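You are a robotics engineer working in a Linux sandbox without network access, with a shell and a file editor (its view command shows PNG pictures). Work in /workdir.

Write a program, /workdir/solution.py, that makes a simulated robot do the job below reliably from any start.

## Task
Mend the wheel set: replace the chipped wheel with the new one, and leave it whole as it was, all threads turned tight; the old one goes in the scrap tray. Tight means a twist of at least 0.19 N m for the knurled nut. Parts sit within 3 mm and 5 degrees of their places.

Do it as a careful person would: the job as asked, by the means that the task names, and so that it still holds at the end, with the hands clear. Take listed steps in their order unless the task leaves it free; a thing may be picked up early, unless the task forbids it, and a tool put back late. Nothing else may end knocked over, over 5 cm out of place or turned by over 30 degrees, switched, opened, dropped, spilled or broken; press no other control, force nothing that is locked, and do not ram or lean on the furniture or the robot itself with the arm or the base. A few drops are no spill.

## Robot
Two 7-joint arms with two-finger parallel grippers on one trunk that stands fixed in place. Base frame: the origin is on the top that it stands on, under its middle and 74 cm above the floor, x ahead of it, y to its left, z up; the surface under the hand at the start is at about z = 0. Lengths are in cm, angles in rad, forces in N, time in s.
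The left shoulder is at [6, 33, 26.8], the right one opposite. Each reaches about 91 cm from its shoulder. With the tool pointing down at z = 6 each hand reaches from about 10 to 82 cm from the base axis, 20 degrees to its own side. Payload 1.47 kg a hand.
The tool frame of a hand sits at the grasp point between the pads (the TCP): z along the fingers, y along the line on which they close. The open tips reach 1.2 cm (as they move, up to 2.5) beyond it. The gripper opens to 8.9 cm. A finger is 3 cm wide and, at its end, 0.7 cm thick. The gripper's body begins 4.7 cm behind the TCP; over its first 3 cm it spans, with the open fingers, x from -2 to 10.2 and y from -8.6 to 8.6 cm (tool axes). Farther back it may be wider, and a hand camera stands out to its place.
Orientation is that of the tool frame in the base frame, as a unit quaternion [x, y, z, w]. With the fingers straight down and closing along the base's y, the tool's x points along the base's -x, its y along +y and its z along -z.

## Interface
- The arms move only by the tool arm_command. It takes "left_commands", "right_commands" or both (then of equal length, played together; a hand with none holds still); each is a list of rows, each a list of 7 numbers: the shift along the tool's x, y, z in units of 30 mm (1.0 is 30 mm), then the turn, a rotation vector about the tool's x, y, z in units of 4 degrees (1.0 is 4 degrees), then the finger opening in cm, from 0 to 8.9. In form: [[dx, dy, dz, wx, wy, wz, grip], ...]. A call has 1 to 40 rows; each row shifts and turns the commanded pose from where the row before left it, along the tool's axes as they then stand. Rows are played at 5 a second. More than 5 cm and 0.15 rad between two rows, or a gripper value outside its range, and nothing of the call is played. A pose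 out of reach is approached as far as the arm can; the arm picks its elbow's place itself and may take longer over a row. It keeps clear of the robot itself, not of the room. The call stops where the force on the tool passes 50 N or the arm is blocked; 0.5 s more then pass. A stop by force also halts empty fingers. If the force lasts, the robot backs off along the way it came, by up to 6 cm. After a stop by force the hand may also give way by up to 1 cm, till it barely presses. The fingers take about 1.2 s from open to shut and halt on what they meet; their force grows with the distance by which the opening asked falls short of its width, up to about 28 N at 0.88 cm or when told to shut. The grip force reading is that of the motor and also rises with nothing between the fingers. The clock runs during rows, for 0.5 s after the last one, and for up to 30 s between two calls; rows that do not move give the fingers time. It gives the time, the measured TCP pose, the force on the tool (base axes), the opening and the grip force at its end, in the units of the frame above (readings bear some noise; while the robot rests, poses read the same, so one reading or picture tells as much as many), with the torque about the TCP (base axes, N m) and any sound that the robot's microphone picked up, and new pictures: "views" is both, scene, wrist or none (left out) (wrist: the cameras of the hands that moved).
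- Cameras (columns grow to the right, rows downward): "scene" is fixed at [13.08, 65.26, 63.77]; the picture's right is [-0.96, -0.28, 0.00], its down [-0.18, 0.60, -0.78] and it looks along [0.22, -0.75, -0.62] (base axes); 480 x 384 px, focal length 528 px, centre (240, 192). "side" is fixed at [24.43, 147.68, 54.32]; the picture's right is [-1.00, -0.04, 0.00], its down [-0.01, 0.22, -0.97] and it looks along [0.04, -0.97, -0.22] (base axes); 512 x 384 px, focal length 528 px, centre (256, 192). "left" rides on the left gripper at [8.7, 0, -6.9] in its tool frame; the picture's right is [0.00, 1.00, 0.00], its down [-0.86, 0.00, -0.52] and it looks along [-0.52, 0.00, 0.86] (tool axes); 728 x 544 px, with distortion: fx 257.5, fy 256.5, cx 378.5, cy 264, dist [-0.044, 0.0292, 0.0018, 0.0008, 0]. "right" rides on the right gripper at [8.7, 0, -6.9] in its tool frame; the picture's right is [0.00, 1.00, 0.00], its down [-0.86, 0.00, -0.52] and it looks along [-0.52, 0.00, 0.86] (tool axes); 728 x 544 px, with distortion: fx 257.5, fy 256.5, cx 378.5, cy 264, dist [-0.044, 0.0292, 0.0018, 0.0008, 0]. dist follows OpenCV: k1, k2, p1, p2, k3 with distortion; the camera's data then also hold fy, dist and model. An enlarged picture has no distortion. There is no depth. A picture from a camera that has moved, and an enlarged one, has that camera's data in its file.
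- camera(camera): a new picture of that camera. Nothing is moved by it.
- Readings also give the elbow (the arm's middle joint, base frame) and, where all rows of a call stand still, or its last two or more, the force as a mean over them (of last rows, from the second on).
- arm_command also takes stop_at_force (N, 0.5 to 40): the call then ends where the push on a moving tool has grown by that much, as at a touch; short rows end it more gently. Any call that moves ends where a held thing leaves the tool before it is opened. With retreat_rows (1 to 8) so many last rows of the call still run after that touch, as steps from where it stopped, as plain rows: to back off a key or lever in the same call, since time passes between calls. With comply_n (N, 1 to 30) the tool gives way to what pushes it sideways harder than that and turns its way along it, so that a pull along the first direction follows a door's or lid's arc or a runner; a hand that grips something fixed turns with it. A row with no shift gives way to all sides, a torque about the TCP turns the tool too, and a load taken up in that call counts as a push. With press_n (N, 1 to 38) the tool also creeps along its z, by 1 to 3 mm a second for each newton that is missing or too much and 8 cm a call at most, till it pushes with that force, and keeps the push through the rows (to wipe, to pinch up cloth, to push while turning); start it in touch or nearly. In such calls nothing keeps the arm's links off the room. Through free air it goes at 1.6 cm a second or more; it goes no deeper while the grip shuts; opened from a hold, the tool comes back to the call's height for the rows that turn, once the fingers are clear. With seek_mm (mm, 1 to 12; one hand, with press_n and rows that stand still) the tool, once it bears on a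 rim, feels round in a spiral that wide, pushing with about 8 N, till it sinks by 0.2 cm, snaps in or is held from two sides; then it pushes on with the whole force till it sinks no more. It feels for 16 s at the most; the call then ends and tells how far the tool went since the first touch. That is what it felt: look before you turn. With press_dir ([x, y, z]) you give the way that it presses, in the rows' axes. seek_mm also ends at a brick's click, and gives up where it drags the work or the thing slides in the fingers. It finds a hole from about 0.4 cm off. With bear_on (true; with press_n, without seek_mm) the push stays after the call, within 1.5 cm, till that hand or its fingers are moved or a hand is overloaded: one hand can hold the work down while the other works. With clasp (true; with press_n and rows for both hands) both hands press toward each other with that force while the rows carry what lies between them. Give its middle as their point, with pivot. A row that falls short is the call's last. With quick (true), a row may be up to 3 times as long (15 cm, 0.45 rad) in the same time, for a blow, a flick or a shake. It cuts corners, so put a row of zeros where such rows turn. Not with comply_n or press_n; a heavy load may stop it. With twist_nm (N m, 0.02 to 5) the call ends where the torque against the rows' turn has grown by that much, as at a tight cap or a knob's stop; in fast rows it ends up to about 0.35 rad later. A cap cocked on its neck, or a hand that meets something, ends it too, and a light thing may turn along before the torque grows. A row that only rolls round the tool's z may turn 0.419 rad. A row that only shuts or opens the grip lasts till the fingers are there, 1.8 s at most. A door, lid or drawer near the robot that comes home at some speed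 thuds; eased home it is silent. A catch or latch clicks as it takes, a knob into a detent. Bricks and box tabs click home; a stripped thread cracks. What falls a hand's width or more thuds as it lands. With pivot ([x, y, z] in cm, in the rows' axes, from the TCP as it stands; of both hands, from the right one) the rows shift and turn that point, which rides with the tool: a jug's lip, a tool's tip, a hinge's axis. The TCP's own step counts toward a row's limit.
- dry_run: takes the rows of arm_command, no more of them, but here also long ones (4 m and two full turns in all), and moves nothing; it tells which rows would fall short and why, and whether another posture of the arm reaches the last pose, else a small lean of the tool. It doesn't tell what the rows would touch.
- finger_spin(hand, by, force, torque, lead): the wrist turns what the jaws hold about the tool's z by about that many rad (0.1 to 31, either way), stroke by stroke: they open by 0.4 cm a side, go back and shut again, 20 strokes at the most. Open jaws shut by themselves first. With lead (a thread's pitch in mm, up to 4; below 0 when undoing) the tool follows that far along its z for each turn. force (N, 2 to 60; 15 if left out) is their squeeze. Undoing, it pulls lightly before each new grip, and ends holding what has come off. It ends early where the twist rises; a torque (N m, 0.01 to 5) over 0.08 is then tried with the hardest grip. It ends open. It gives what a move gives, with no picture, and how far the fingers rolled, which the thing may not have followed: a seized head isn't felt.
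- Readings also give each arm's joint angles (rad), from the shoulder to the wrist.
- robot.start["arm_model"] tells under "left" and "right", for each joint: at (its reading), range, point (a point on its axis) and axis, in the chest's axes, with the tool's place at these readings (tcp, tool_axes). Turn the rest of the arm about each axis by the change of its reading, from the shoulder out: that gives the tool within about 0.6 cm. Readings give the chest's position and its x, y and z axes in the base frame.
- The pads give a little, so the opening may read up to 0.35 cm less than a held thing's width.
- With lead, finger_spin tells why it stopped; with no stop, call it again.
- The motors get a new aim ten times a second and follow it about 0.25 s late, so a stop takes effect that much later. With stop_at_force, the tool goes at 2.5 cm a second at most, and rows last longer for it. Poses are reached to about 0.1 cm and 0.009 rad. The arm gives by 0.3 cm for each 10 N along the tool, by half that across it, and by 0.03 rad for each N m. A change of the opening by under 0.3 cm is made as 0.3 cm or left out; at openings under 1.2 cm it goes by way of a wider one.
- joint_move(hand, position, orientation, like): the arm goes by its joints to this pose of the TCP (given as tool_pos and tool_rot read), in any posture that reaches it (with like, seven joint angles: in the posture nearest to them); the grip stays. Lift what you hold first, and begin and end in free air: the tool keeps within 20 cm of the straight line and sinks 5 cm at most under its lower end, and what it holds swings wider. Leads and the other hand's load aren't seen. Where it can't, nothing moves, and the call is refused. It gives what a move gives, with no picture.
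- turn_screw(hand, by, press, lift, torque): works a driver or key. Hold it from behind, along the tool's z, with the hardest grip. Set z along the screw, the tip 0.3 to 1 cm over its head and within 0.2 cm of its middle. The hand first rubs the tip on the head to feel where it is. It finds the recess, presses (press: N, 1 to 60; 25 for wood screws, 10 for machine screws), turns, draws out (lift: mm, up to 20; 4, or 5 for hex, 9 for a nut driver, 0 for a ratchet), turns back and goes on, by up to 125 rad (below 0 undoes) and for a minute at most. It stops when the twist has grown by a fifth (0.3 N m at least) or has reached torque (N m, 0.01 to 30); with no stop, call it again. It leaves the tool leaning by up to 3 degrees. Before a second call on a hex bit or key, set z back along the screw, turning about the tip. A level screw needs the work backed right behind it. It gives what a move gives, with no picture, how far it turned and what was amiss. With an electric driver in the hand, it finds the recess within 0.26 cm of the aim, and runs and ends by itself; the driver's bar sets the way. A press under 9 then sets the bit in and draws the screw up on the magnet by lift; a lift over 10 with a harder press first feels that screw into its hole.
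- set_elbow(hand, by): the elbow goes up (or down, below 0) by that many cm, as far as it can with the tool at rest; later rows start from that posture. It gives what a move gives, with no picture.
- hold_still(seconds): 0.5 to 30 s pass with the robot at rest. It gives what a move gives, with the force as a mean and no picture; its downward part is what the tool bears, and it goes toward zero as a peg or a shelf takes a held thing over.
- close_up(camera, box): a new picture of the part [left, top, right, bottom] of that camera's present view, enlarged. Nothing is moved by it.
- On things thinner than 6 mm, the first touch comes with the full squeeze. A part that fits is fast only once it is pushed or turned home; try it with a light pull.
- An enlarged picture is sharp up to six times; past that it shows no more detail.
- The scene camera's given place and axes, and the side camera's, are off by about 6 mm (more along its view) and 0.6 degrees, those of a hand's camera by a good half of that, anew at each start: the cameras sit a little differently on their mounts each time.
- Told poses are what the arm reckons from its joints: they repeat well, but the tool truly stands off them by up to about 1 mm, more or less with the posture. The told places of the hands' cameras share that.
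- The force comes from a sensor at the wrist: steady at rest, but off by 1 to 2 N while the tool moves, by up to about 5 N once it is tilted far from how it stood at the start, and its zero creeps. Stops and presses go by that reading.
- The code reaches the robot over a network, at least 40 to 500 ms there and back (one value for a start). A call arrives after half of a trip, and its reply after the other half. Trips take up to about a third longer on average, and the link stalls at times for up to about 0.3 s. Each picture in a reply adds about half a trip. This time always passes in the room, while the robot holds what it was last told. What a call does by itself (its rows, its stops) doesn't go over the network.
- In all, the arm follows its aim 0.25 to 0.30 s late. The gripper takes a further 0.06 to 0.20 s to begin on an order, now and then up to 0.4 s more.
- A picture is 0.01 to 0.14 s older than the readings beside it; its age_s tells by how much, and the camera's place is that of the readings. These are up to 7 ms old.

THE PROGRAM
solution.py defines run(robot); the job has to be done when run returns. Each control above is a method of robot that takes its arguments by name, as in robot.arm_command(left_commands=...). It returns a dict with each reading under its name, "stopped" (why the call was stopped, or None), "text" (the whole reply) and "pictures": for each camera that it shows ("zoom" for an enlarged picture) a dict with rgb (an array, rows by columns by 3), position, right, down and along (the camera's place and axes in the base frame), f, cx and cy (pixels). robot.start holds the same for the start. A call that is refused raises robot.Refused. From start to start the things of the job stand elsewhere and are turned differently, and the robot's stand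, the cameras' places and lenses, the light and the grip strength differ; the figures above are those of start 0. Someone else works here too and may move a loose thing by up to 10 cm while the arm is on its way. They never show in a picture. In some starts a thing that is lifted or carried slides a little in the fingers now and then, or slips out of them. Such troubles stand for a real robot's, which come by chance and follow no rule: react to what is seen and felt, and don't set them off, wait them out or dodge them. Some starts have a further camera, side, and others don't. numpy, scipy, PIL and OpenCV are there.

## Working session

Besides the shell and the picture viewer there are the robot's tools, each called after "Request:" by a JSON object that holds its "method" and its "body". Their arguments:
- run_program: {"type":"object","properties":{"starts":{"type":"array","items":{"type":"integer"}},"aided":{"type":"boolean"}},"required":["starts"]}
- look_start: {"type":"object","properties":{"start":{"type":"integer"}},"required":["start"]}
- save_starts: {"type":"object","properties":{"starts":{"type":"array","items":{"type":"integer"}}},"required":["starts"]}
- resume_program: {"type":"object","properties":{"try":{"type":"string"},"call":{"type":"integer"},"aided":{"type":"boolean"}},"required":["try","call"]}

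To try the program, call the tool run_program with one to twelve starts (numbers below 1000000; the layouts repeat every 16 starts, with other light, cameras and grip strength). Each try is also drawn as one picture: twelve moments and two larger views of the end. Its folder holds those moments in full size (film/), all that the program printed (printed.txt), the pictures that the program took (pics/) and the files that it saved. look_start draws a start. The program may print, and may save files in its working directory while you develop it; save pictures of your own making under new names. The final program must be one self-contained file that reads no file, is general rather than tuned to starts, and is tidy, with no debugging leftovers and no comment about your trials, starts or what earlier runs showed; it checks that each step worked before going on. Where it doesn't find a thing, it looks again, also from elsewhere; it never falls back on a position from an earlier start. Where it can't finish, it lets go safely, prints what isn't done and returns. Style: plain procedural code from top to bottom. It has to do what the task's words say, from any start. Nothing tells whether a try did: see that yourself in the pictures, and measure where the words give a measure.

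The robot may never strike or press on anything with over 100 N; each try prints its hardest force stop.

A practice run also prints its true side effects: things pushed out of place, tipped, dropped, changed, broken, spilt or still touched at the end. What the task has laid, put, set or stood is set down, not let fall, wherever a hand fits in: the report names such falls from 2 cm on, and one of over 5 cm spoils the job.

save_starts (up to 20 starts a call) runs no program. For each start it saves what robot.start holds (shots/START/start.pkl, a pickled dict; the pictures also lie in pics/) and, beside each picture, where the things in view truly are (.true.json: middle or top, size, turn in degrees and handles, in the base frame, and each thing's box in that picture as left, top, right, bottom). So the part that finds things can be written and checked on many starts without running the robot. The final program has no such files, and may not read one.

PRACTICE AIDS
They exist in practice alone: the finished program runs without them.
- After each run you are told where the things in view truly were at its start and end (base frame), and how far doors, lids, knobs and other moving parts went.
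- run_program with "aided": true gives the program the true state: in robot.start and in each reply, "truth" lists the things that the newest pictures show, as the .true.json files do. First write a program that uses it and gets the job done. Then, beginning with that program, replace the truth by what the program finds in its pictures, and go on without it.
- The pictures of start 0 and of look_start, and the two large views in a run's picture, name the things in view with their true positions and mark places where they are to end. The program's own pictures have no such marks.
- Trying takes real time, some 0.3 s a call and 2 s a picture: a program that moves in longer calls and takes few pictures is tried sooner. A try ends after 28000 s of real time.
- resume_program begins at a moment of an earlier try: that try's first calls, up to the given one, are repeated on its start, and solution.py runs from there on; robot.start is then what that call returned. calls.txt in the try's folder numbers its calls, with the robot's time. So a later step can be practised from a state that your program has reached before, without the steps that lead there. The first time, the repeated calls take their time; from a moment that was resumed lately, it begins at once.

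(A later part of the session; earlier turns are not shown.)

```bash
cd /workdir; cat dev/src/55_find.py dev/src/60_plan.py
```

```text
# ---------------------------------------------------------------- finding parts

def square(middle, half, step, first=(1, 0, 0), second=(0, 1, 0)):
    steps = np.arange(-half, half + 1e-6, step)
    return (middle + steps[:, None, None] * np.array(first) + steps[:, None] * np.array(second)).reshape(-1, 3)


def has_colours(view, name, place):
    """Whether the colours on top suit this part better than any other of its size."""
    def signature(colours):
        colours = np.array(colours, float)
        light = np.log(colours.mean(axis=1) + 6)
        return np.concatenate([tint(colours).ravel(), light - light.mean()])

    if not PARTS[name].colours:
        return name != "cap" or share_of([view], ring(place + height_of(name) * UP, [0.5]),
                                         lambda rgb: has_hue(rgb, 20, 16, 0.4)) > 0.5
    top = place + height_of(name) * UP
    seen = signature([np.median(sample(view.rgb, project(view, ring(top, [radius]))), axis=0)
                      for radius, _ in PARTS[name].colours])
    kin = [other for other in PARTS if radius_of(other) == radius_of(name)]
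    return name == min(kin, key=lambda other: np.linalg.norm(
        signature([rgb for _, rgb in PARTS[other].colours]) - seen))


def spot_part(name, views, region):
    """The likeliest place of a part in wide pictures, within a region of the map, or None."""
    region = region & (job.clutter < 8) & (map_distance(job.spindle) < 48)
    for other, place in job.lying.items():
        region &= (other == name) | (map_distance(place) > radius_of(other) + radius_of(name) - 0.5)
    best, best_score = None, 0.4
    tile = (slice(None), slice(None))
    for i in range(0, region.shape[0], 20):
        for j in range(0, region.shape[1], 20):
            tile = np.s_[i:i + 20, j:j + 20]
            places = np.column_stack([MAP_X[tile][region[tile]], MAP_Y[tile][region[tile]]])
            for view in views if len(places) else []:
                place, score = best_place(view, name, np.pad(places, [(0, 0), (0, 1)]), 1.0)
                if score > 0.25:
                    place, score = best_place(view, name, square(place, 0.2, 0.05), 1.0)
                if (score > best_score and has_colours(view, name, place)
                        and in_sight(view, ring(place, [radius_of(name)])).mean() > 0.7
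                        and share_of([view], ring(place, [radius_of(name) + 1.5]), is_bench) > 0.3):
                    best, best_score = place, score
    return best


def inspect(name, guess, spread=1.5):
    """The exact place of a part that lies near a guess, from an enlarged picture, or None."""
    view = close_view(guess + height_of(name) * UP, radius_of(name) + spread + 0.3)
    place, _ = best_place(view, name, square(guess, spread, 0.08), 3)
    place, _, support = fit_outline(view, name, place, [1, 1, 1e-4, 1e-4])
    print("   inspect", name, place, "off", (place - guess)[:2], "support %.2f" % support, has_colours(view, name, place))  # DEV
    return place if support > 0.45 and has_colours(view, name, place) else None


def search(name, last):
    """Look for a part that is not where it was: first from here, then from high up."""
    job.lying.pop(name, None)
    place = spot_part(name, [full_view()], map_distance(last) < 14)
    for pose in OVERVIEWS:
        if place is None:
            views = [make_view(*picture) for picture in overview([pose])]
            place = spot_part(name, views, np.ones(MAP_X.shape, bool))
    if place is None:
        raise Trouble(f"the {name} was not found")
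    job.lying[name] = place


def gauge():
    """Measure how the held part sits in the fingers.  False if it cannot be made out."""
    name = job.held
    tool, axes = tool_now()
    view = close_view(tool + axes @ job.offset + height_of(name) / 2 * UP, radius_of(name) + 1.0)
    guess = view.tool + view.tool_axes @ job.offset
    place, _ = best_place(view, name, square(guess, 1.0, 0.06, axes[:, 0], axes[:, 2]), 4)
    place, pitch, support = fit_outline(view, name, place, [0.3, 0.3, 0.3, 0.05])
    print("   gauge", name, "shift", (place - guess) @ axes, "world", place - guess, "pitch %.1f support %.2f" % (np.degrees(pitch), support))  # DEV
    if support < 0.45:
        return False
    job.offset = (place - view.tool) @ view.tool_axes
    return True


# ---------------------------------------------------------------- planning

def keep_out(margin, skip=None):
    """The height that the hand must stay over, for each cell of the map."""
    heights = job.clutter.copy()
    outside = tray_distance(job.tray, MAP_X, MAP_Y)
    discs = [(job.spindle, SPINDLE_RADIUS, SPINDLE_TOP), (job.spindle, 2.3, PARTS["new wheel"].seat)]
    discs += [(job.spindle, radius_of(name), PARTS[name].seat + height_of(name) + 0.2) for name in job.mounted]
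    discs += [(place, radius_of(name), place[2] + height_of(name))
              for name, place in job.lying.items() if name != skip]
    for middle, radius, top in discs:
        heights = np.maximum(heights, top * (map_distance(middle) < radius + 0.1))
    heights = np.maximum(heights, TRAY_RIM * (np.abs(outside + 0.3) < 0.6)).astype(np.float32)
    size = 2 * int(round(margin / CELL)) + 1
    heights = cv2.dilate(heights, cv2.getStructuringElement(cv2.MORPH_ELLIPSE, (size, size)))
    return np.where(heights > 0, heights + margin, 0)


def height_at(heights, points):
    i = np.clip(np.round((points[..., 0] - MAP_X[0, 0]) / CELL).astype(int), 0, heights.shape[0] - 1)
    j = np.clip(np.round((points[..., 1] - MAP_Y[0, 0]) / CELL).astype(int), 0, heights.shape[1] - 1)
    return heights[i, j]


def fill_box(low, high, step):
    sides = [np.linspace(a, b, int(np.ceil((b - a) / step)) + 1) for a, b in zip(low, high)]
    return np.stack(np.meshgrid(*sides), axis=-1).reshape(-1, 3)


def hand_points(opening):
    """Points that fill the fingers, the body, the camera and the wrist, in the tool frame."""
    rear = [((-3.8, -4.9, -15), (3.8, 4.9, -10)), ((-5.6, -1.7, -12), (-3, 1.7, -8)),
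            ((7.6, -1.7, -10), (10.9, 1.7, -6.4)), ((3.5, -0.7, -12.6), (8, 0.7, -9.5)),
            ((-4.5, -4.5, -27), (4.5, 4.5, -15))]
    return np.vstack([fill_box(low, high, 1.0) for low, high in hand_boxes(opening)]
                     + [fill_box(low, high, 1.5) for low, high in rear])


def is_clear(pose, points, heights):
    """Whether the hand, and the wrist joint that stands out toward the elbow, keep over the heights."""
    axes = axes_of(pose)
    wrist = pose[:3] - 24.7 * axes[:, 2]
    to_elbow = job.shoulder["left"] + 25 * UP - wrist
    to_elbow -= (to_elbow @ axes[:, 2]) * axes[:, 2]
    joint = wrist + 7.6 * to_elbow / np.linalg.norm(to_elbow) + fill_box([-4, -4, -5], [4, 4, -5], 2)
    world = np.vstack([pose[:3] + points @ axes.T, joint])
    return np.all(world[:, 2] >= height_at(heights, world))


def route_to(target):
    """Up, across and down to a pose, as low as is clear of everything; None if there is no way."""
    points = hand_points(max(job.reply["left_opening"], job.opening))
    if job.held:
        level = axes_of([0, 0, 0, 0, job.level])
        points = np.vstack([points, job.offset + ring(np.zeros(3), [0.5, radius_of(job.held)]) @ level])
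    heights = np.maximum(keep_out(1.0), 1.5)
    stops = [job.pose, target]
    turns = [pose[3] - bearing("left", pose) for pose in stops]
    if turns[0] * turns[1] < 0 and min(job.pose[4], target[4]) > 20:
        stops.insert(1, np.array([*(job.pose[:4] + target[:4]) / 2, 15]))
    for z in np.arange(max(job.pose[2], target[2]), 40, 1.0):
        legs = [at_height(pose, z) for pose in stops]
        if all(is_clear(pose, points, heights)
               for a, b in zip(legs, legs[1:]) for pose in [a] + waypoints(a, b, 1.5)):
            return legs + [target]
    return None


def travel(target, onward=None):
    """Take the hand to a pose through free air, if it and the pose after it are in reach."""
    route = route_to(target)
    if route is None or not in_reach(*route, *([] if onward is None else [onward])):
        return False
    route = [pose for pose, before in zip(route, [job.pose] + route) if np.abs(pose - before).max() > 1e-6]
    if route and not move(*route):
        raise Trouble("the arm was stopped on its way")
    trim_aim()
    return True


def headings(place, lean):
    """Headings worth trying at a place, the handiest first."""
    turns = (-35, -55, -75, -95, -20, 25, 45, -115, 65, 85, -135) if lean > 20 else (0, 30, -30, 60, -60, 90, -90, 130, -130)
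    return bearing("left", place) + np.array(turns)


def open_width(name):
    return grip_width(name) + 1.7


def grip_poses(name, place, leans):
    """Poses that can take a lying part, the roomiest first."""
    points = hand_points(open_width(name))
    for lean in leans:
        poses = [grip_pose(name, place, heading, lean) for heading in headings(place, lean)]
        for margin in (1.25, 0.75, 0.25):
            heights = keep_out(margin, skip=name)
            clear = [is_clear(pose, points, heights) for pose in poses]
            yield from [pose for pose, free in zip(poses, clear) if free]
            poses = [pose for pose, free in zip(poses, clear) if not free]


def free_spots(name, lean, next_lean):
    """Places on the bare bench, near the spindle first, with a heading to set a part down there.

    Each leaves room to take the part again with the next lean.
    """
    points, heights = hand_points(open_width(name)), keep_out(1.25)
    room = CELL * ndimage.distance_transform_edt(keep_out(0) == 0)
    spots = square(job.spindle, 36, 1.5)
    spots = spots[height_at(room, spots) > radius_of(name) + 2.2]
    for other, place in job.lying.items():
        gap = 5.5 if other == "new wheel" else 3.0
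        spots = spots[np.linalg.norm(spots - place, axis=1) > radius_of(name) + radius_of(other) + gap]
    crowding = sum(np.maximum(limit - np.linalg.norm((spots - foot)[:, :2], axis=1), 0)
                   for foot, limit in ((job.shoulder["right"], 23), (job.shoulder["left"], 28), (0, 16)))
    refused = []
    for spot in spots[np.argsort(np.linalg.norm(spots - job.spindle, axis=1) + 2 * crowding)]:
        if any(np.linalg.norm(spot - other) < 3 for other in refused):
            continue
        now, later = [[heading for heading in headings(spot, angle)[:4]
                       if is_clear(grip_pose(name, spot, heading, angle), points, heights)]
                      for angle in (lean, next_lean)]
        if now and later and (lean == next_lean or in_reach(
                *(route_to(grip_pose(name, spot + 3 * UP, later[0], next_lean)) or []),
                grip_pose(name, spot, later[0], next_lean))):
            for heading in now[:2]:
                yield spot, heading
        if now and later:
            refused.append(spot)
```

```bash
cd /workdir; cat dev/src/70_hands.py dev/src/80_begin.py dev/exp2.py dev/wrap.py dev/build.sh dev/off.py
```

```text
# ---------------------------------------------------------------- taking and putting

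def lower(z, limit=4, step=0.4):
    """Go straight down toward a height, stopping at a touch.  True if nothing was touched."""
    return move(at_height(job.pose, z), step=step, stop_at_force=limit)


def rise(by, step=1.5):
    move(at_height(job.pose, job.pose[2] + by), step=step)


def take_hold(name, place):
    """Shut the fingers on a part.  False, with the fingers open again, if it is not between them."""
    set_fingers(0.0)
    if not grips(name):
        set_fingers(open_width(name))
        return False
    tool, axes = tool_now()
    job.held, job.level, job.offset = name, job.pose[4], (place - tool) @ axes
    return True


def let_go():
    name, job.held = job.held, None
    set_fingers(open_width(name))


def carrying_pose(place, heading):
    """The pose that brings the held part, upright, to a place."""
    pose = np.array([*place, heading, job.level], float)
    pose[:3] -= axes_of(pose) @ job.offset
    return pose


def held_place():
    tool, axes = tool_now()
    return tool + axes @ job.offset


def pick_up(name, lean):
    """Take a part from the bench, with the given lean if that can be done."""
    for _ in range(6):
        if name not in job.lying:
            search(name, job.spindle)
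        guess = job.lying[name]
        job.opening = open_width(name)
        leans = [lean] + [other for other in (45, 25, 0) if other != lean]
        pose = next((pose for pose in grip_poses(name, guess, leans)
                     if travel(at_height(pose, pose[2] + 4), pose)), None)
        if pose is None:
            raise Trouble(f"the hand cannot get at the {name}")
        place = inspect(name, guess)
        if place is None:
            search(name, guess)
            continue
        job.lying[name] = place
        if np.linalg.norm(place - guess) > 0.7:
            continue
        pose = grip_pose(name, place, *pose[3:])
        move(at_height(pose, pose[2] + 2.5))
        if lower(pose[2], 5) and take_hold(name, place):
            del job.lying[name]
            rise(2.5)
            return
        rise(4)
    raise Trouble(f"the {name} could not be picked up")


def set_down(spot, heading):
    """Stand the held part on a spot.  False, still holding it, if that cannot be done."""
    name, pose = job.held, carrying_pose(spot, heading)
    if not travel(at_height(pose, pose[2] + 3.2), pose):
        return False
    gauge()
    pose = carrying_pose(spot, heading)
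    lower(pose[2] + 0.6, 4) and lower(pose[2] - 0.8, 3, 0.15)
    print("   set_down", name, held_place())  # DEV
    if held_place()[2] > spot[2] + 0.5:
        job.clutter[map_distance(spot) < radius_of(name) + 1] = 3
        rise(2)
        return False
    guess = np.array([*held_place()[:2], spot[2]])
    let_go()
    rise(4)
    place = inspect(name, guess)
    job.lying[name] = guess if place is None else place
    return True


def put_aside(next_lean):
    """Stand the held part on a free spot of the bench."""
    name = job.held
    for tries, (spot, heading) in enumerate(free_spots(name, job.level, next_lean)):
        if set_down(spot, heading):
            return
        if tries > 80:
            break
    raise Trouble(f"there is no room to set the {name} down")


def fetch(name, lean):
    """End up holding a part with the given lean, by way of a handier spot if need be."""
    for _ in range(3):
        pick_up(name, lean)
        if job.level == lean:
            return
        put_aside(lean)
    raise Trouble(f"the {name} could not be taken the right way")


def spindle_heading(name):
    """A heading with which the hand reaches a part's seat, and from which it is now above it."""
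    lean, seat = PARTS[name].lean, job.spindle + PARTS[name].seat * UP
    above = job.spindle + (SPINDLE_TOP + (1.2 if job.held else 2.0)) * UP
    for heading in headings(seat, lean)[:5]:
        high, low = [carrying_pose(place, heading) if job.held else grip_pose(name, place, heading, lean)
                     for place in (above, seat)]
        if is_clear(low, hand_points(open_width(name)), job.clutter * (job.clutter > 2)) and travel(high, low):
            return heading
    raise Trouble(f"the hand cannot reach the {name}'s place on the spindle")


def grip_on_spindle(name):
    seat = job.spindle + PARTS[name].seat * UP
    job.opening = open_width(name)
    pose = grip_pose(name, seat, spindle_heading(name), PARTS[name].lean)
    print("   seat", name, inspect(name, seat, 0.5))  # DEV
    if not (lower(pose[2], 6, 0.5) and take_hold(name, seat)):
        raise Trouble(f"the {name} could not be gripped on the spindle")


def lift_off():
    """Draw the held part up off the spindle."""
    name = job.held
    top = job.pose[2] + SPINDLE_TOP + 1.2 - held_place()[2]
    if not move(at_height(job.pose, top), step=0.5, stop_at_force=15):
        raise Trouble(f"the {name} binds on the spindle")
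    job.mounted.remove(name)
    gauge()  # DEV


def pull_cap():
    grip_on_spindle("cap")
    move(at_height(job.pose, job.pose[2] + 2.8), step=0.15)
    job.mounted.remove("cap")
    gauge()  # DEV


def stroke_ends(z):
    """The headings between which the hand can turn on the spindle, the lower one first."""
    here = job.pose[3] - np.degrees(job.reply["left_joint angles"][6])
    ends = []
    for side in (-1, 1):
        for turn in range(160, -61, -10):
            end = np.array([*job.spindle[:2], z, here + side * turn, 0])
            if in_reach(at_height(job.pose, z), end):
                ends.append(end[3] - side * 5)
                break
    if len(ends) < 2 or ends[1] - ends[0] < 60:
        raise Trouble("there is no room to turn the nut")
    return ends


def spin(start, heading, climb=0.0, step=23.5):
    """Poses that only roll the hand from a pose to a heading, rising by climb."""
    end = np.array([start[0], start[1], start[2] + climb, heading, 0])
    return list(np.linspace(start, end, int(np.ceil(abs(heading - start[3]) / step + 1e-6)) + 1)[1:])


def regrip(z, heading):
    """Let go of the nut, swing back and take it again at a height."""
    job.held = None
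    start = np.array([*job.spindle[:2], job.pose[2], job.pose[3], 0])
    poses = [job.pose, start] + spin(start, heading, z - start[2])
    play(poses, open_width("nut") - 0.5)
    place = np.array([*job.spindle[:2], z - grip_pose("nut", np.zeros(3), 0, 0)[2]])
    if not take_hold("nut", place):
        raise Trouble("the nut could not be gripped again")


def unscrew_nut():
    """Turn the nut up its thread, stroke by stroke, until it follows a light pull."""
    grip_on_spindle("nut")
    z = job.pose[2]
    first, last = stroke_ends(z)
    climb = THREAD_PITCH * (last - first) / 360
    while z < grip_pose("nut", SPINDLE_TOP * UP, 0, 0)[2]:
        regrip(z, first)
        z += climb
        poses = spin(job.pose, last, climb)
        pulled = at_height(poses[-1], z + 0.35)
        play(poses + [pulled] * 4)
        if force()[2] > job.rest_force[2] - 3:
            return lift_off()
        play([poses[-1]])
    raise Trouble("the nut does not come off")


# ---------------------------------------------------------------- the job

def begin(robot):
    job.robot, job.reply = robot, robot.start
    chest = np.array(robot.start["chest position"])
    job.shoulder = {hand: chest + robot.start["arm_model"][hand]["point"][0] for hand in ("left", "right")}
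    point, axes = job.aim = tool_now()
    heading = np.degrees(np.arctan2(axes[1, 0], axes[0, 0]))
    job.pose = np.array([*point, (heading + 250) % 360 - 250, np.degrees(np.arccos(-axes[2, 2]))])
    job.opening, job.held, job.mounted, job.lying = WIDE_OPEN, None, [], {}
    picture = robot.start["pictures"]["left"]
    job.mount_place = (picture["position"] - point) @ axes
    job.mount_axes = axes.T @ np.column_stack([picture["right"], picture["down"], picture["along"]])
    job.camera_shift, job.camera_turn, job.focal_scale = np.zeros(3), np.eye(3), 1.0


def run(robot):
    begin(robot)
    job.rest_force = force()
    park_right_arm()
    survey()
    print('spindle', job.spindle, 'tray', job.tray, job.lying, job.camera_shift, job.focal_scale)
    pull_cap(); put_aside(0)
    unscrew_nut(); put_aside(0)
    for name in ("flange", "green wheel", "long spacer", "white wheel", "short spacer", "chipped wheel"):
        grip_on_spindle(name); lift_off(); put_aside(0 if name == "chipped wheel" else 45)
    print(job.lying)
    fetch("new wheel", 45)
    spindle_heading("new wheel"); gauge()


# ======================= development logging only
import sys as _sys, pickle as _pickle
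np.set_printoptions(precision=2, suppress=True, linewidth=170)
class _Log:
    def __init__(s, robot):
        s._r = robot; s.start = robot.start; s.Refused = robot.Refused; s.n = 0
    def __getattr__(s, name):
        fn = getattr(s._r, name)
        def call(**kw):
            r = fn(**kw); s.n += 1
            f = _sys._getframe(1); names = []
            while f and f.f_code.co_name != 'run':
                names.append(f.f_code.co_name); f = f.f_back
            tag = '<'.join([n for n in names if n not in ('play', 'move', '<listcomp>', '<genexpr>', '<lambda>')][:3])
            if name == 'dry_run':
                if 'every row is in reach' not in r['text']: print('#', s.n, 'dry NO', r['text'][:110].replace('\n', ' '))
            elif name in ('camera', 'close_up'):
                print('#', s.n, name, tag)
            else:
                t = r['text']
                extra = [l[:150] for l in t.split('\n') if l.startswith('heard') or 'reach' in l]
                st = (r['stopped'] or '').replace('(left hand)', '')
                if 'as much as was asked' in st: st = 'TOUCH' + st[14:18]
                print('#', s.n, tag, 't%.0f' % r['clock'], r['left_tool_pos'], 'az%.0f/%.0f' % tuple(job.pose[3:]) if hasattr(job, 'pose') else '', 'F', r['left_force'], 'Tz', r['left_ft_torque'][2], 'o', r['left_opening'], r['left_gripper_force'], 'q', np.round(r['left_joint angles'], 1)[[1, 2, 4, 5, 6]], st[:200], extra or '')
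            try:
                _pickle.dump({k: v for k, v in vars(job).items() if k not in ('robot', 'reply')}, open('state.pkl', 'wb'))
            except Exception as e: print('nopickle', e)
            return r
        return call
_run = run
def run(robot):
    _run(_Log(robot))
cd /workdir; cat dev/src/*.py "$@" dev/wrap.py > solution.py; python3 -m pyflakes solution.py 2>/dev/null; python3 -c "import ast;ast.parse(open('/workdir/solution.py').read())"
import glob, json, pickle, numpy as np, cv2, sys
from PIL import Image
np.set_printoptions(precision=3, suppress=True, linewidth=150)
def load_src(g):
    for f in sorted(glob.glob('/workdir/dev/src/*.py')):
        exec(compile(open(f).read(), f, 'exec'), g)
def pic(path):
    d = json.load(open(path.replace('.png', '.json')))
    p = {k: (np.array(v, float) if isinstance(v, list) else v) for k, v in d.items()}
    p['rgb'] = np.array(Image.open(path).convert('RGB'))
    return p
def setup(g, opening=8.9):
    job = g['job']; d = pickle.load(open('/workdir/shots/0/start.pkl', 'rb'))
    R = g['Rotation'].from_quat(d['left_tool_rot']).as_matrix(); p = d['pictures']['left']
    job.mount_axes = R.T @ np.column_stack([p['right'], p['down'], p['along']])
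    job.mount_place = R.T @ (p['position'] - d['left_tool_pos'])
    job.camera_shift = np.zeros(3); job.camera_turn = np.eye(3); job.focal_scale = 1.0
    job.reply = {'left_opening': opening}
    job.shoulder = {'left': np.array([6, 33, 26.8]), 'right': np.array([6, -33, 26.8])}
def draw(g, view, name, place, pitch=0, img=None, col=(0,255,0)):
    img = np.clip(view.rgb, 0, 255).astype(np.uint8).copy() if img is None else img
    P, T = g['outline'](name, view.position - place)
    sh = g['in_sight'](view, place + P, 0.03)
    m = g['height_of'](name)/2*g['UP']
    Q = place + m + g['Rotation'].from_rotvec(pitch*view.tool_axes[:,1]).apply(P - m)
    for u, s in zip(g['project'](view, Q), sh):
        cv2.circle(img, tuple(np.round(u*16).astype(int)), 20, col if s else (255,0,255), -1, cv2.LINE_AA, 4)
    return img
def sheet(imgs, cols, w=None, out='/workdir/m.png'):
    if w: imgs = [cv2.resize(i, (w, int(i.shape[0]*w/i.shape[1])), interpolation=cv2.INTER_AREA) for i in imgs]
    H = max(i.shape[0] for i in imgs); W = max(i.shape[1] for i in imgs)
    M = np.zeros((H*((len(imgs)+cols-1)//cols), W*cols, 3), np.uint8)
    for k, i in enumerate(imgs):
        M[H*(k//cols):H*(k//cols)+i.shape[0], W*(k%cols):W*(k%cols)+i.shape[1]] = i
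    Image.fromarray(M).save(out)
def load_state(g, run):
    setup(g); st = pickle.load(open(run + '/state.pkl', 'rb'))
    for k, v in st.items(): setattr(g['job'], k, v)
def zooms(run):
    """(kind, name, file, printed line) for every close-up of a run"""
    import re
    fs = sorted(glob.glob(run + '/pics/*zoom.png'), key=lambda f: int(f.split('/')[-1].split('_')[0]))
    L = open(run + '/printed.txt' if not glob.glob(run + '/log.txt') else run + '/log.txt').read().split('\n'); out = []; k = 0; o = 8.9
    for i, l in enumerate(L):
        m = re.search(r' o ([0-9.]+) ', l)
        if m and l.startswith('#'): o = float(m.group(1))
        if l.startswith('#') and ' close_up' in l:
            m = re.match(r'\s+(inspect|gauge) ([a-z ]+?) (\[|shift)', L[i+1])
            if m: out.append((m.group(1), m.group(2), fs[k], L[i+1], o, l))
            k += 1
    return out
```

```bash
cd /workdir; ls runs runs/*15* runs/015/* | head -60; cat dev/t3.py dev/t4.py dev/t5.py dev/fk.py; cat shots/0/pics/*left*.true.json 2>/dev/null | head -80
```

```text
runs:
002_start2
003_start10
004_start0
005_start0
006_start0
007_start0
008_start0
009_start0
010_start0
011_start10
012_start10
013_start10
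014_start17
014_start21
014_start23
015_start17
015_start21
015_start23
015_start26

runs/015_start17:
calls.txt
film
film.png
pics
printed.txt
solution.py
state.pkl

runs/015_start21:
calls.txt
film
film.png
pics
printed.txt
solution.py
state.pkl

runs/015_start23:
calls.txt
film
film.png
pics
printed.txt
solution.py
state.pkl

runs/015_start26:
calls.txt
film
film.png
pics
printed.txt
solution.py
state.pkl
import sys, time; sys.path.insert(0,'/workdir/dev')
from off import *
load_src(globals())
NEW={0:(11.8,-22.5),1:(32.7,-25.3),2:(15.1,-18.8),3:(12.9,-23.2),4:(23.7,-23.1),5:(25.7,-13.1),6:(27.3,-22.7),7:(8.9,-14),8:(24.8,-9.9),9:(30.2,-20.4),10:(2.1,-21.3),11:(22.1,-24.6),12:(8,-17),13:(32.2,-24.3),14:(26.9,-35.3),15:(28.5,-25.5)}
imgs=[]
for run in sys.argv[1:]:
    setup(globals()); t=time.time()
    lay=int(run.split('start')[1])%16
    fs=[f for f in sorted(glob.glob(f'{run}/pics/*left.png')) if '000_' not in f][:2]
    views=[make_view(pic(f)) for f in fs]
    learn_bench(views); job.spindle=find_spindle(views); s0=job.spindle
    sg=[]
    for f in sorted(glob.glob(f'{run}/pics/*zoom.png'))[:6]:
        v=make_view(pic(f)); s=sight_cap(v,job.spindle+14.3*UP,1.2)
        if s is not None: sg.append((v,s))
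    fit=solve_camera(sg)
    views=[make_view(pic(f)) for f in fs]
    job.tray=find_tray(views); job.lying={'new wheel':np.array([*NEW[lay],0])}
    map_clutter(views)
    print(run[-7:],job.bench_tint,s0[:2],len(sg),fit.x,'res %.1f'%np.abs(fit.fun[8:]).max(),'tray',job.tray,round(time.time()-t,1))
    P=map_points(0); im=np.zeros(P.shape)
    for v in views:
        s=in_sight(v,P,.4); im[s]=sample(v.rgb,project(v,P))[s]
    im=im*0.8; im[job.clutter>0]=im[job.clutter>0]*0.5+np.stack([job.clutter*0+90,job.clutter*4,0*job.clutter],-1)[job.clutter>0]
    im[np.abs(tray_distance(job.tray,MAP_X,MAP_Y))<0.15]=(0,255,0)
    imgs.append(np.clip(im[::-1,::-1],0,255).astype(np.uint8)[40:330,30:400].copy())
sheet(imgs,4)
import sys, time; sys.path.insert(0,'/workdir/dev')
from off import *
load_src(globals())
for run in sys.argv[1:]:
    setup(globals(),0)
    fs=[f for f in sorted(glob.glob(f'{run}/pics/*left.png')) if '000_' not in f][:2]
    views=[make_view(pic(f)) for f in fs]
    learn_bench(views); print(job.bench_tint, find_spindle(views), find_tray(views))
    imgs=[]
    for v in views:
        im=v.rgb.copy(); P=map_points(0); s=in_sight(v,P,0.3)
        px=project(v,P[~s]).round().astype(int); ok=(px[:,0]>=0)&(px[:,0]<728)&(px[:,1]>=0)&(px[:,1]<544)
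        im[px[ok,1],px[ok,0]]=(255,0,255); imgs.append(im.clip(0,255).astype(np.uint8))
sheet(imgs,2,600)
import sys, time, re; sys.path.insert(0,'/workdir/dev')
from off import *
load_src(globals())
run='runs/015_start23'; load_state(globals(),run)
imgs=[]
for kind,name,f,line,o,l in zooms(run):
    if kind=='inspect' and ('set_down' in l or 'pick_up' in l):
        v=make_view(pic(f),o); pl=np.array(re.search(r'\[([^]]*)\]',line).group(1).split(),float)
        H=1.6 if name=='nut' else height_of(name)
        r=np.arange(0,3.0,0.005); a=np.linspace(0,2*np.pi,150)
        P=pl+H*UP+r[None,:,None]*np.stack([np.cos(a),np.sin(a),0*a],-1)[:,None]
        im=sample(v.rgb,project(v,P)); im=255*(im/255)**0.7
        g=np.median(np.linalg.norm(np.gradient(np.sqrt(im),axis=1),axis=-1),axis=0)
        pk=np.where((g==ndimage.maximum_filter1d(g,9))&(g>0.25*g.max()))[0]
        print(name,[(round(r[i],3),round(float(g[i]),2)) for i in pk])
        im=im.astype(np.uint8).copy()
        for x in range(0,600,20): im[-8-6*(x%100==0):,x]=(0,255,0)
        imgs.append(im)
        if name in('nut','flange','long spacer'): imgs.append(cv2.resize(draw(globals(),v,name,pl)[100:450,130:600],(268,200))[25:175])
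sheet(imgs,2)
import sys; sys.path.insert(0,'/workdir/dev')
from off import *
load_src(globals())
M=pickle.load(open('/workdir/shots/0/start.pkl','rb'))['arm_model']['left']
C=np.array([0,0,26.81])
def fk(q):
    R=np.eye(3); t=np.zeros(3); pts=[]
    for a,at,p,ax in zip(q,M['at'],M['point'],M['axis']):
        p=np.array(p); pts.append(R@p+t+C)
        r=Rotation.from_rotvec((a-at)*np.array(ax)/np.linalg.norm(ax)).as_matrix()
        t=R@(p-r@p)+t; R=R@r
    return R@M['tcp']+t+C, R@np.array(M['tool_axes']).T, np.array(pts)
def solve(pose,known):
    def res(q):
        p,R,_=fk(q); return np.r_[p-pose[:3], 10*(R-axes_of(pose)).ravel(), 5*(q[[1,2,4,5,6]]-known)]
    best=min((optimize.least_squares(res,[j1,known[0],known[1],1.5,*known[2:]]) for j1 in (-1,0,1,2,-2)),key=lambda o:o.cost)
    return best.x, best.cost, fk(best.x)[2]
if __name__=='__main__':
    for pose,k in (([-5.37,-14.69,5.8,-199,45],[1.5,1.4,-.8,1.2,-1.4]),([21.26,-9.45,19.95,-106,45],[1,1.7,-1.1,.4,-.1]),([27.2,-23.7,2.5,-70,0],[-.8,2.5,.6,.9,-.4]),([9.42,-14.18,2.65,-201,45],[1.5,1.4,-.8,1.4,-1.7]),([9.94,5.05,3.05,-157,45],[1.5,1.3,-1,1.2,-1.4]),([20.35,-23.36,3.06,-170,45],[1.6,1.4,-.8,1.3,-1.5])):
        q,c,P=solve(np.array(pose),np.array(k)); print(pose,q,round(c,2),'elbow',P[3],'wrist',P[5],'j7',P[6])
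{"time_s": 0.0, "things": [{"name": "new wheel", "centre": [11.8, -22.5, 0.8], "size": [5.6, 5.6, 1.6], "yaw": 158.0, "tilt": 0, "foot_top_z": [0.0, 1.6], "box": [142, -112, 191, -87]}, {"name": "white wheel", "centre": [21.0, -10.0, 6.4], "size": [5.6, 5.6, 1.6], "yaw": -90.0, "tilt": 0, "foot_top_z": [5.6, 7.2], "box": [284, -31, 336, 41]}, {"name": "long spacer", "centre": [21.0, -10.0, 8.2], "size": [3.2, 3.2, 2.0], "yaw": -90.0, "tilt": 0, "foot_top_z": [7.2, 9.2]}, {"name": "green wheel", "centre": [21.0, -10.0, 10.0], "size": [5.6, 5.6, 1.6], "yaw": -90.0, "tilt": 0, "foot_top_z": [9.2, 10.8], "box": [245, -97, 330, 31]}, {"name": "clamping flange", "centre": [21.0, -10.0, 11.6], "size": [4.0, 4.0, 1.6], "yaw": -90.0, "tilt": 0, "foot_top_z": [10.8, 12.4], "box": [260, -72, 316, 11]}, {"name": "knurled nut", "centre": [21.0, -10.0, 13.3], "size": [3.6, 3.6, 1.6], "yaw": -90.0, "tilt": 0, "foot_top_z": [12.5, 14.1], "box": [239, -98, 306, -4]}, {"name": "thread cap", "centre": [21.0, -10.0, 15.2], "size": [1.9, 1.9, 1.7], "yaw": -90.0, "tilt": 0, "foot_top_z": [14.3, 16.0], "box": [239, -98, 286, -33]}, {"name": "chipped wheel", "centre": [21.0, -10.0, 3.6], "size": [5.6, 5.6, 1.6], "yaw": -90.0, "tilt": 0, "foot_top_z": [2.8, 4.4], "box": [295, -13, 340, 47]}, {"name": "scrap tray", "top": [22.0, 10.0, 0.4], "size": [13.8, 11.8], "yaw": -90.0}, {"name": "leaflet", "centre": [55.9, -8.0, 13.3], "size": [42.0, 19.3, 26.5], "yaw": -106.0, "tilt": 0, "foot_top_z": [0.0, 26.5], "box": [74, 196, 498, 494]}, {"name": "scrap tray", "centre": [22.0, 10.0, 1.4], "size": [15.0, 13.0, 2.8], "yaw": -90.0, "tilt": 0, "foot_top_z": [0.0, 2.8], "box": [424, -101, 627, 100]}, {"name": "dressing stick carton", "centre": [53.0, -57.0, 3.0], "size": [18.0, 20.0, 6.0], "yaw": -83.0, "tilt":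 0, "foot_top_z": [0.0, 6.0], "box": [-168, 193, 154, 348]}]}ls: cannot access 'runs/015/*': No such file or directory
```

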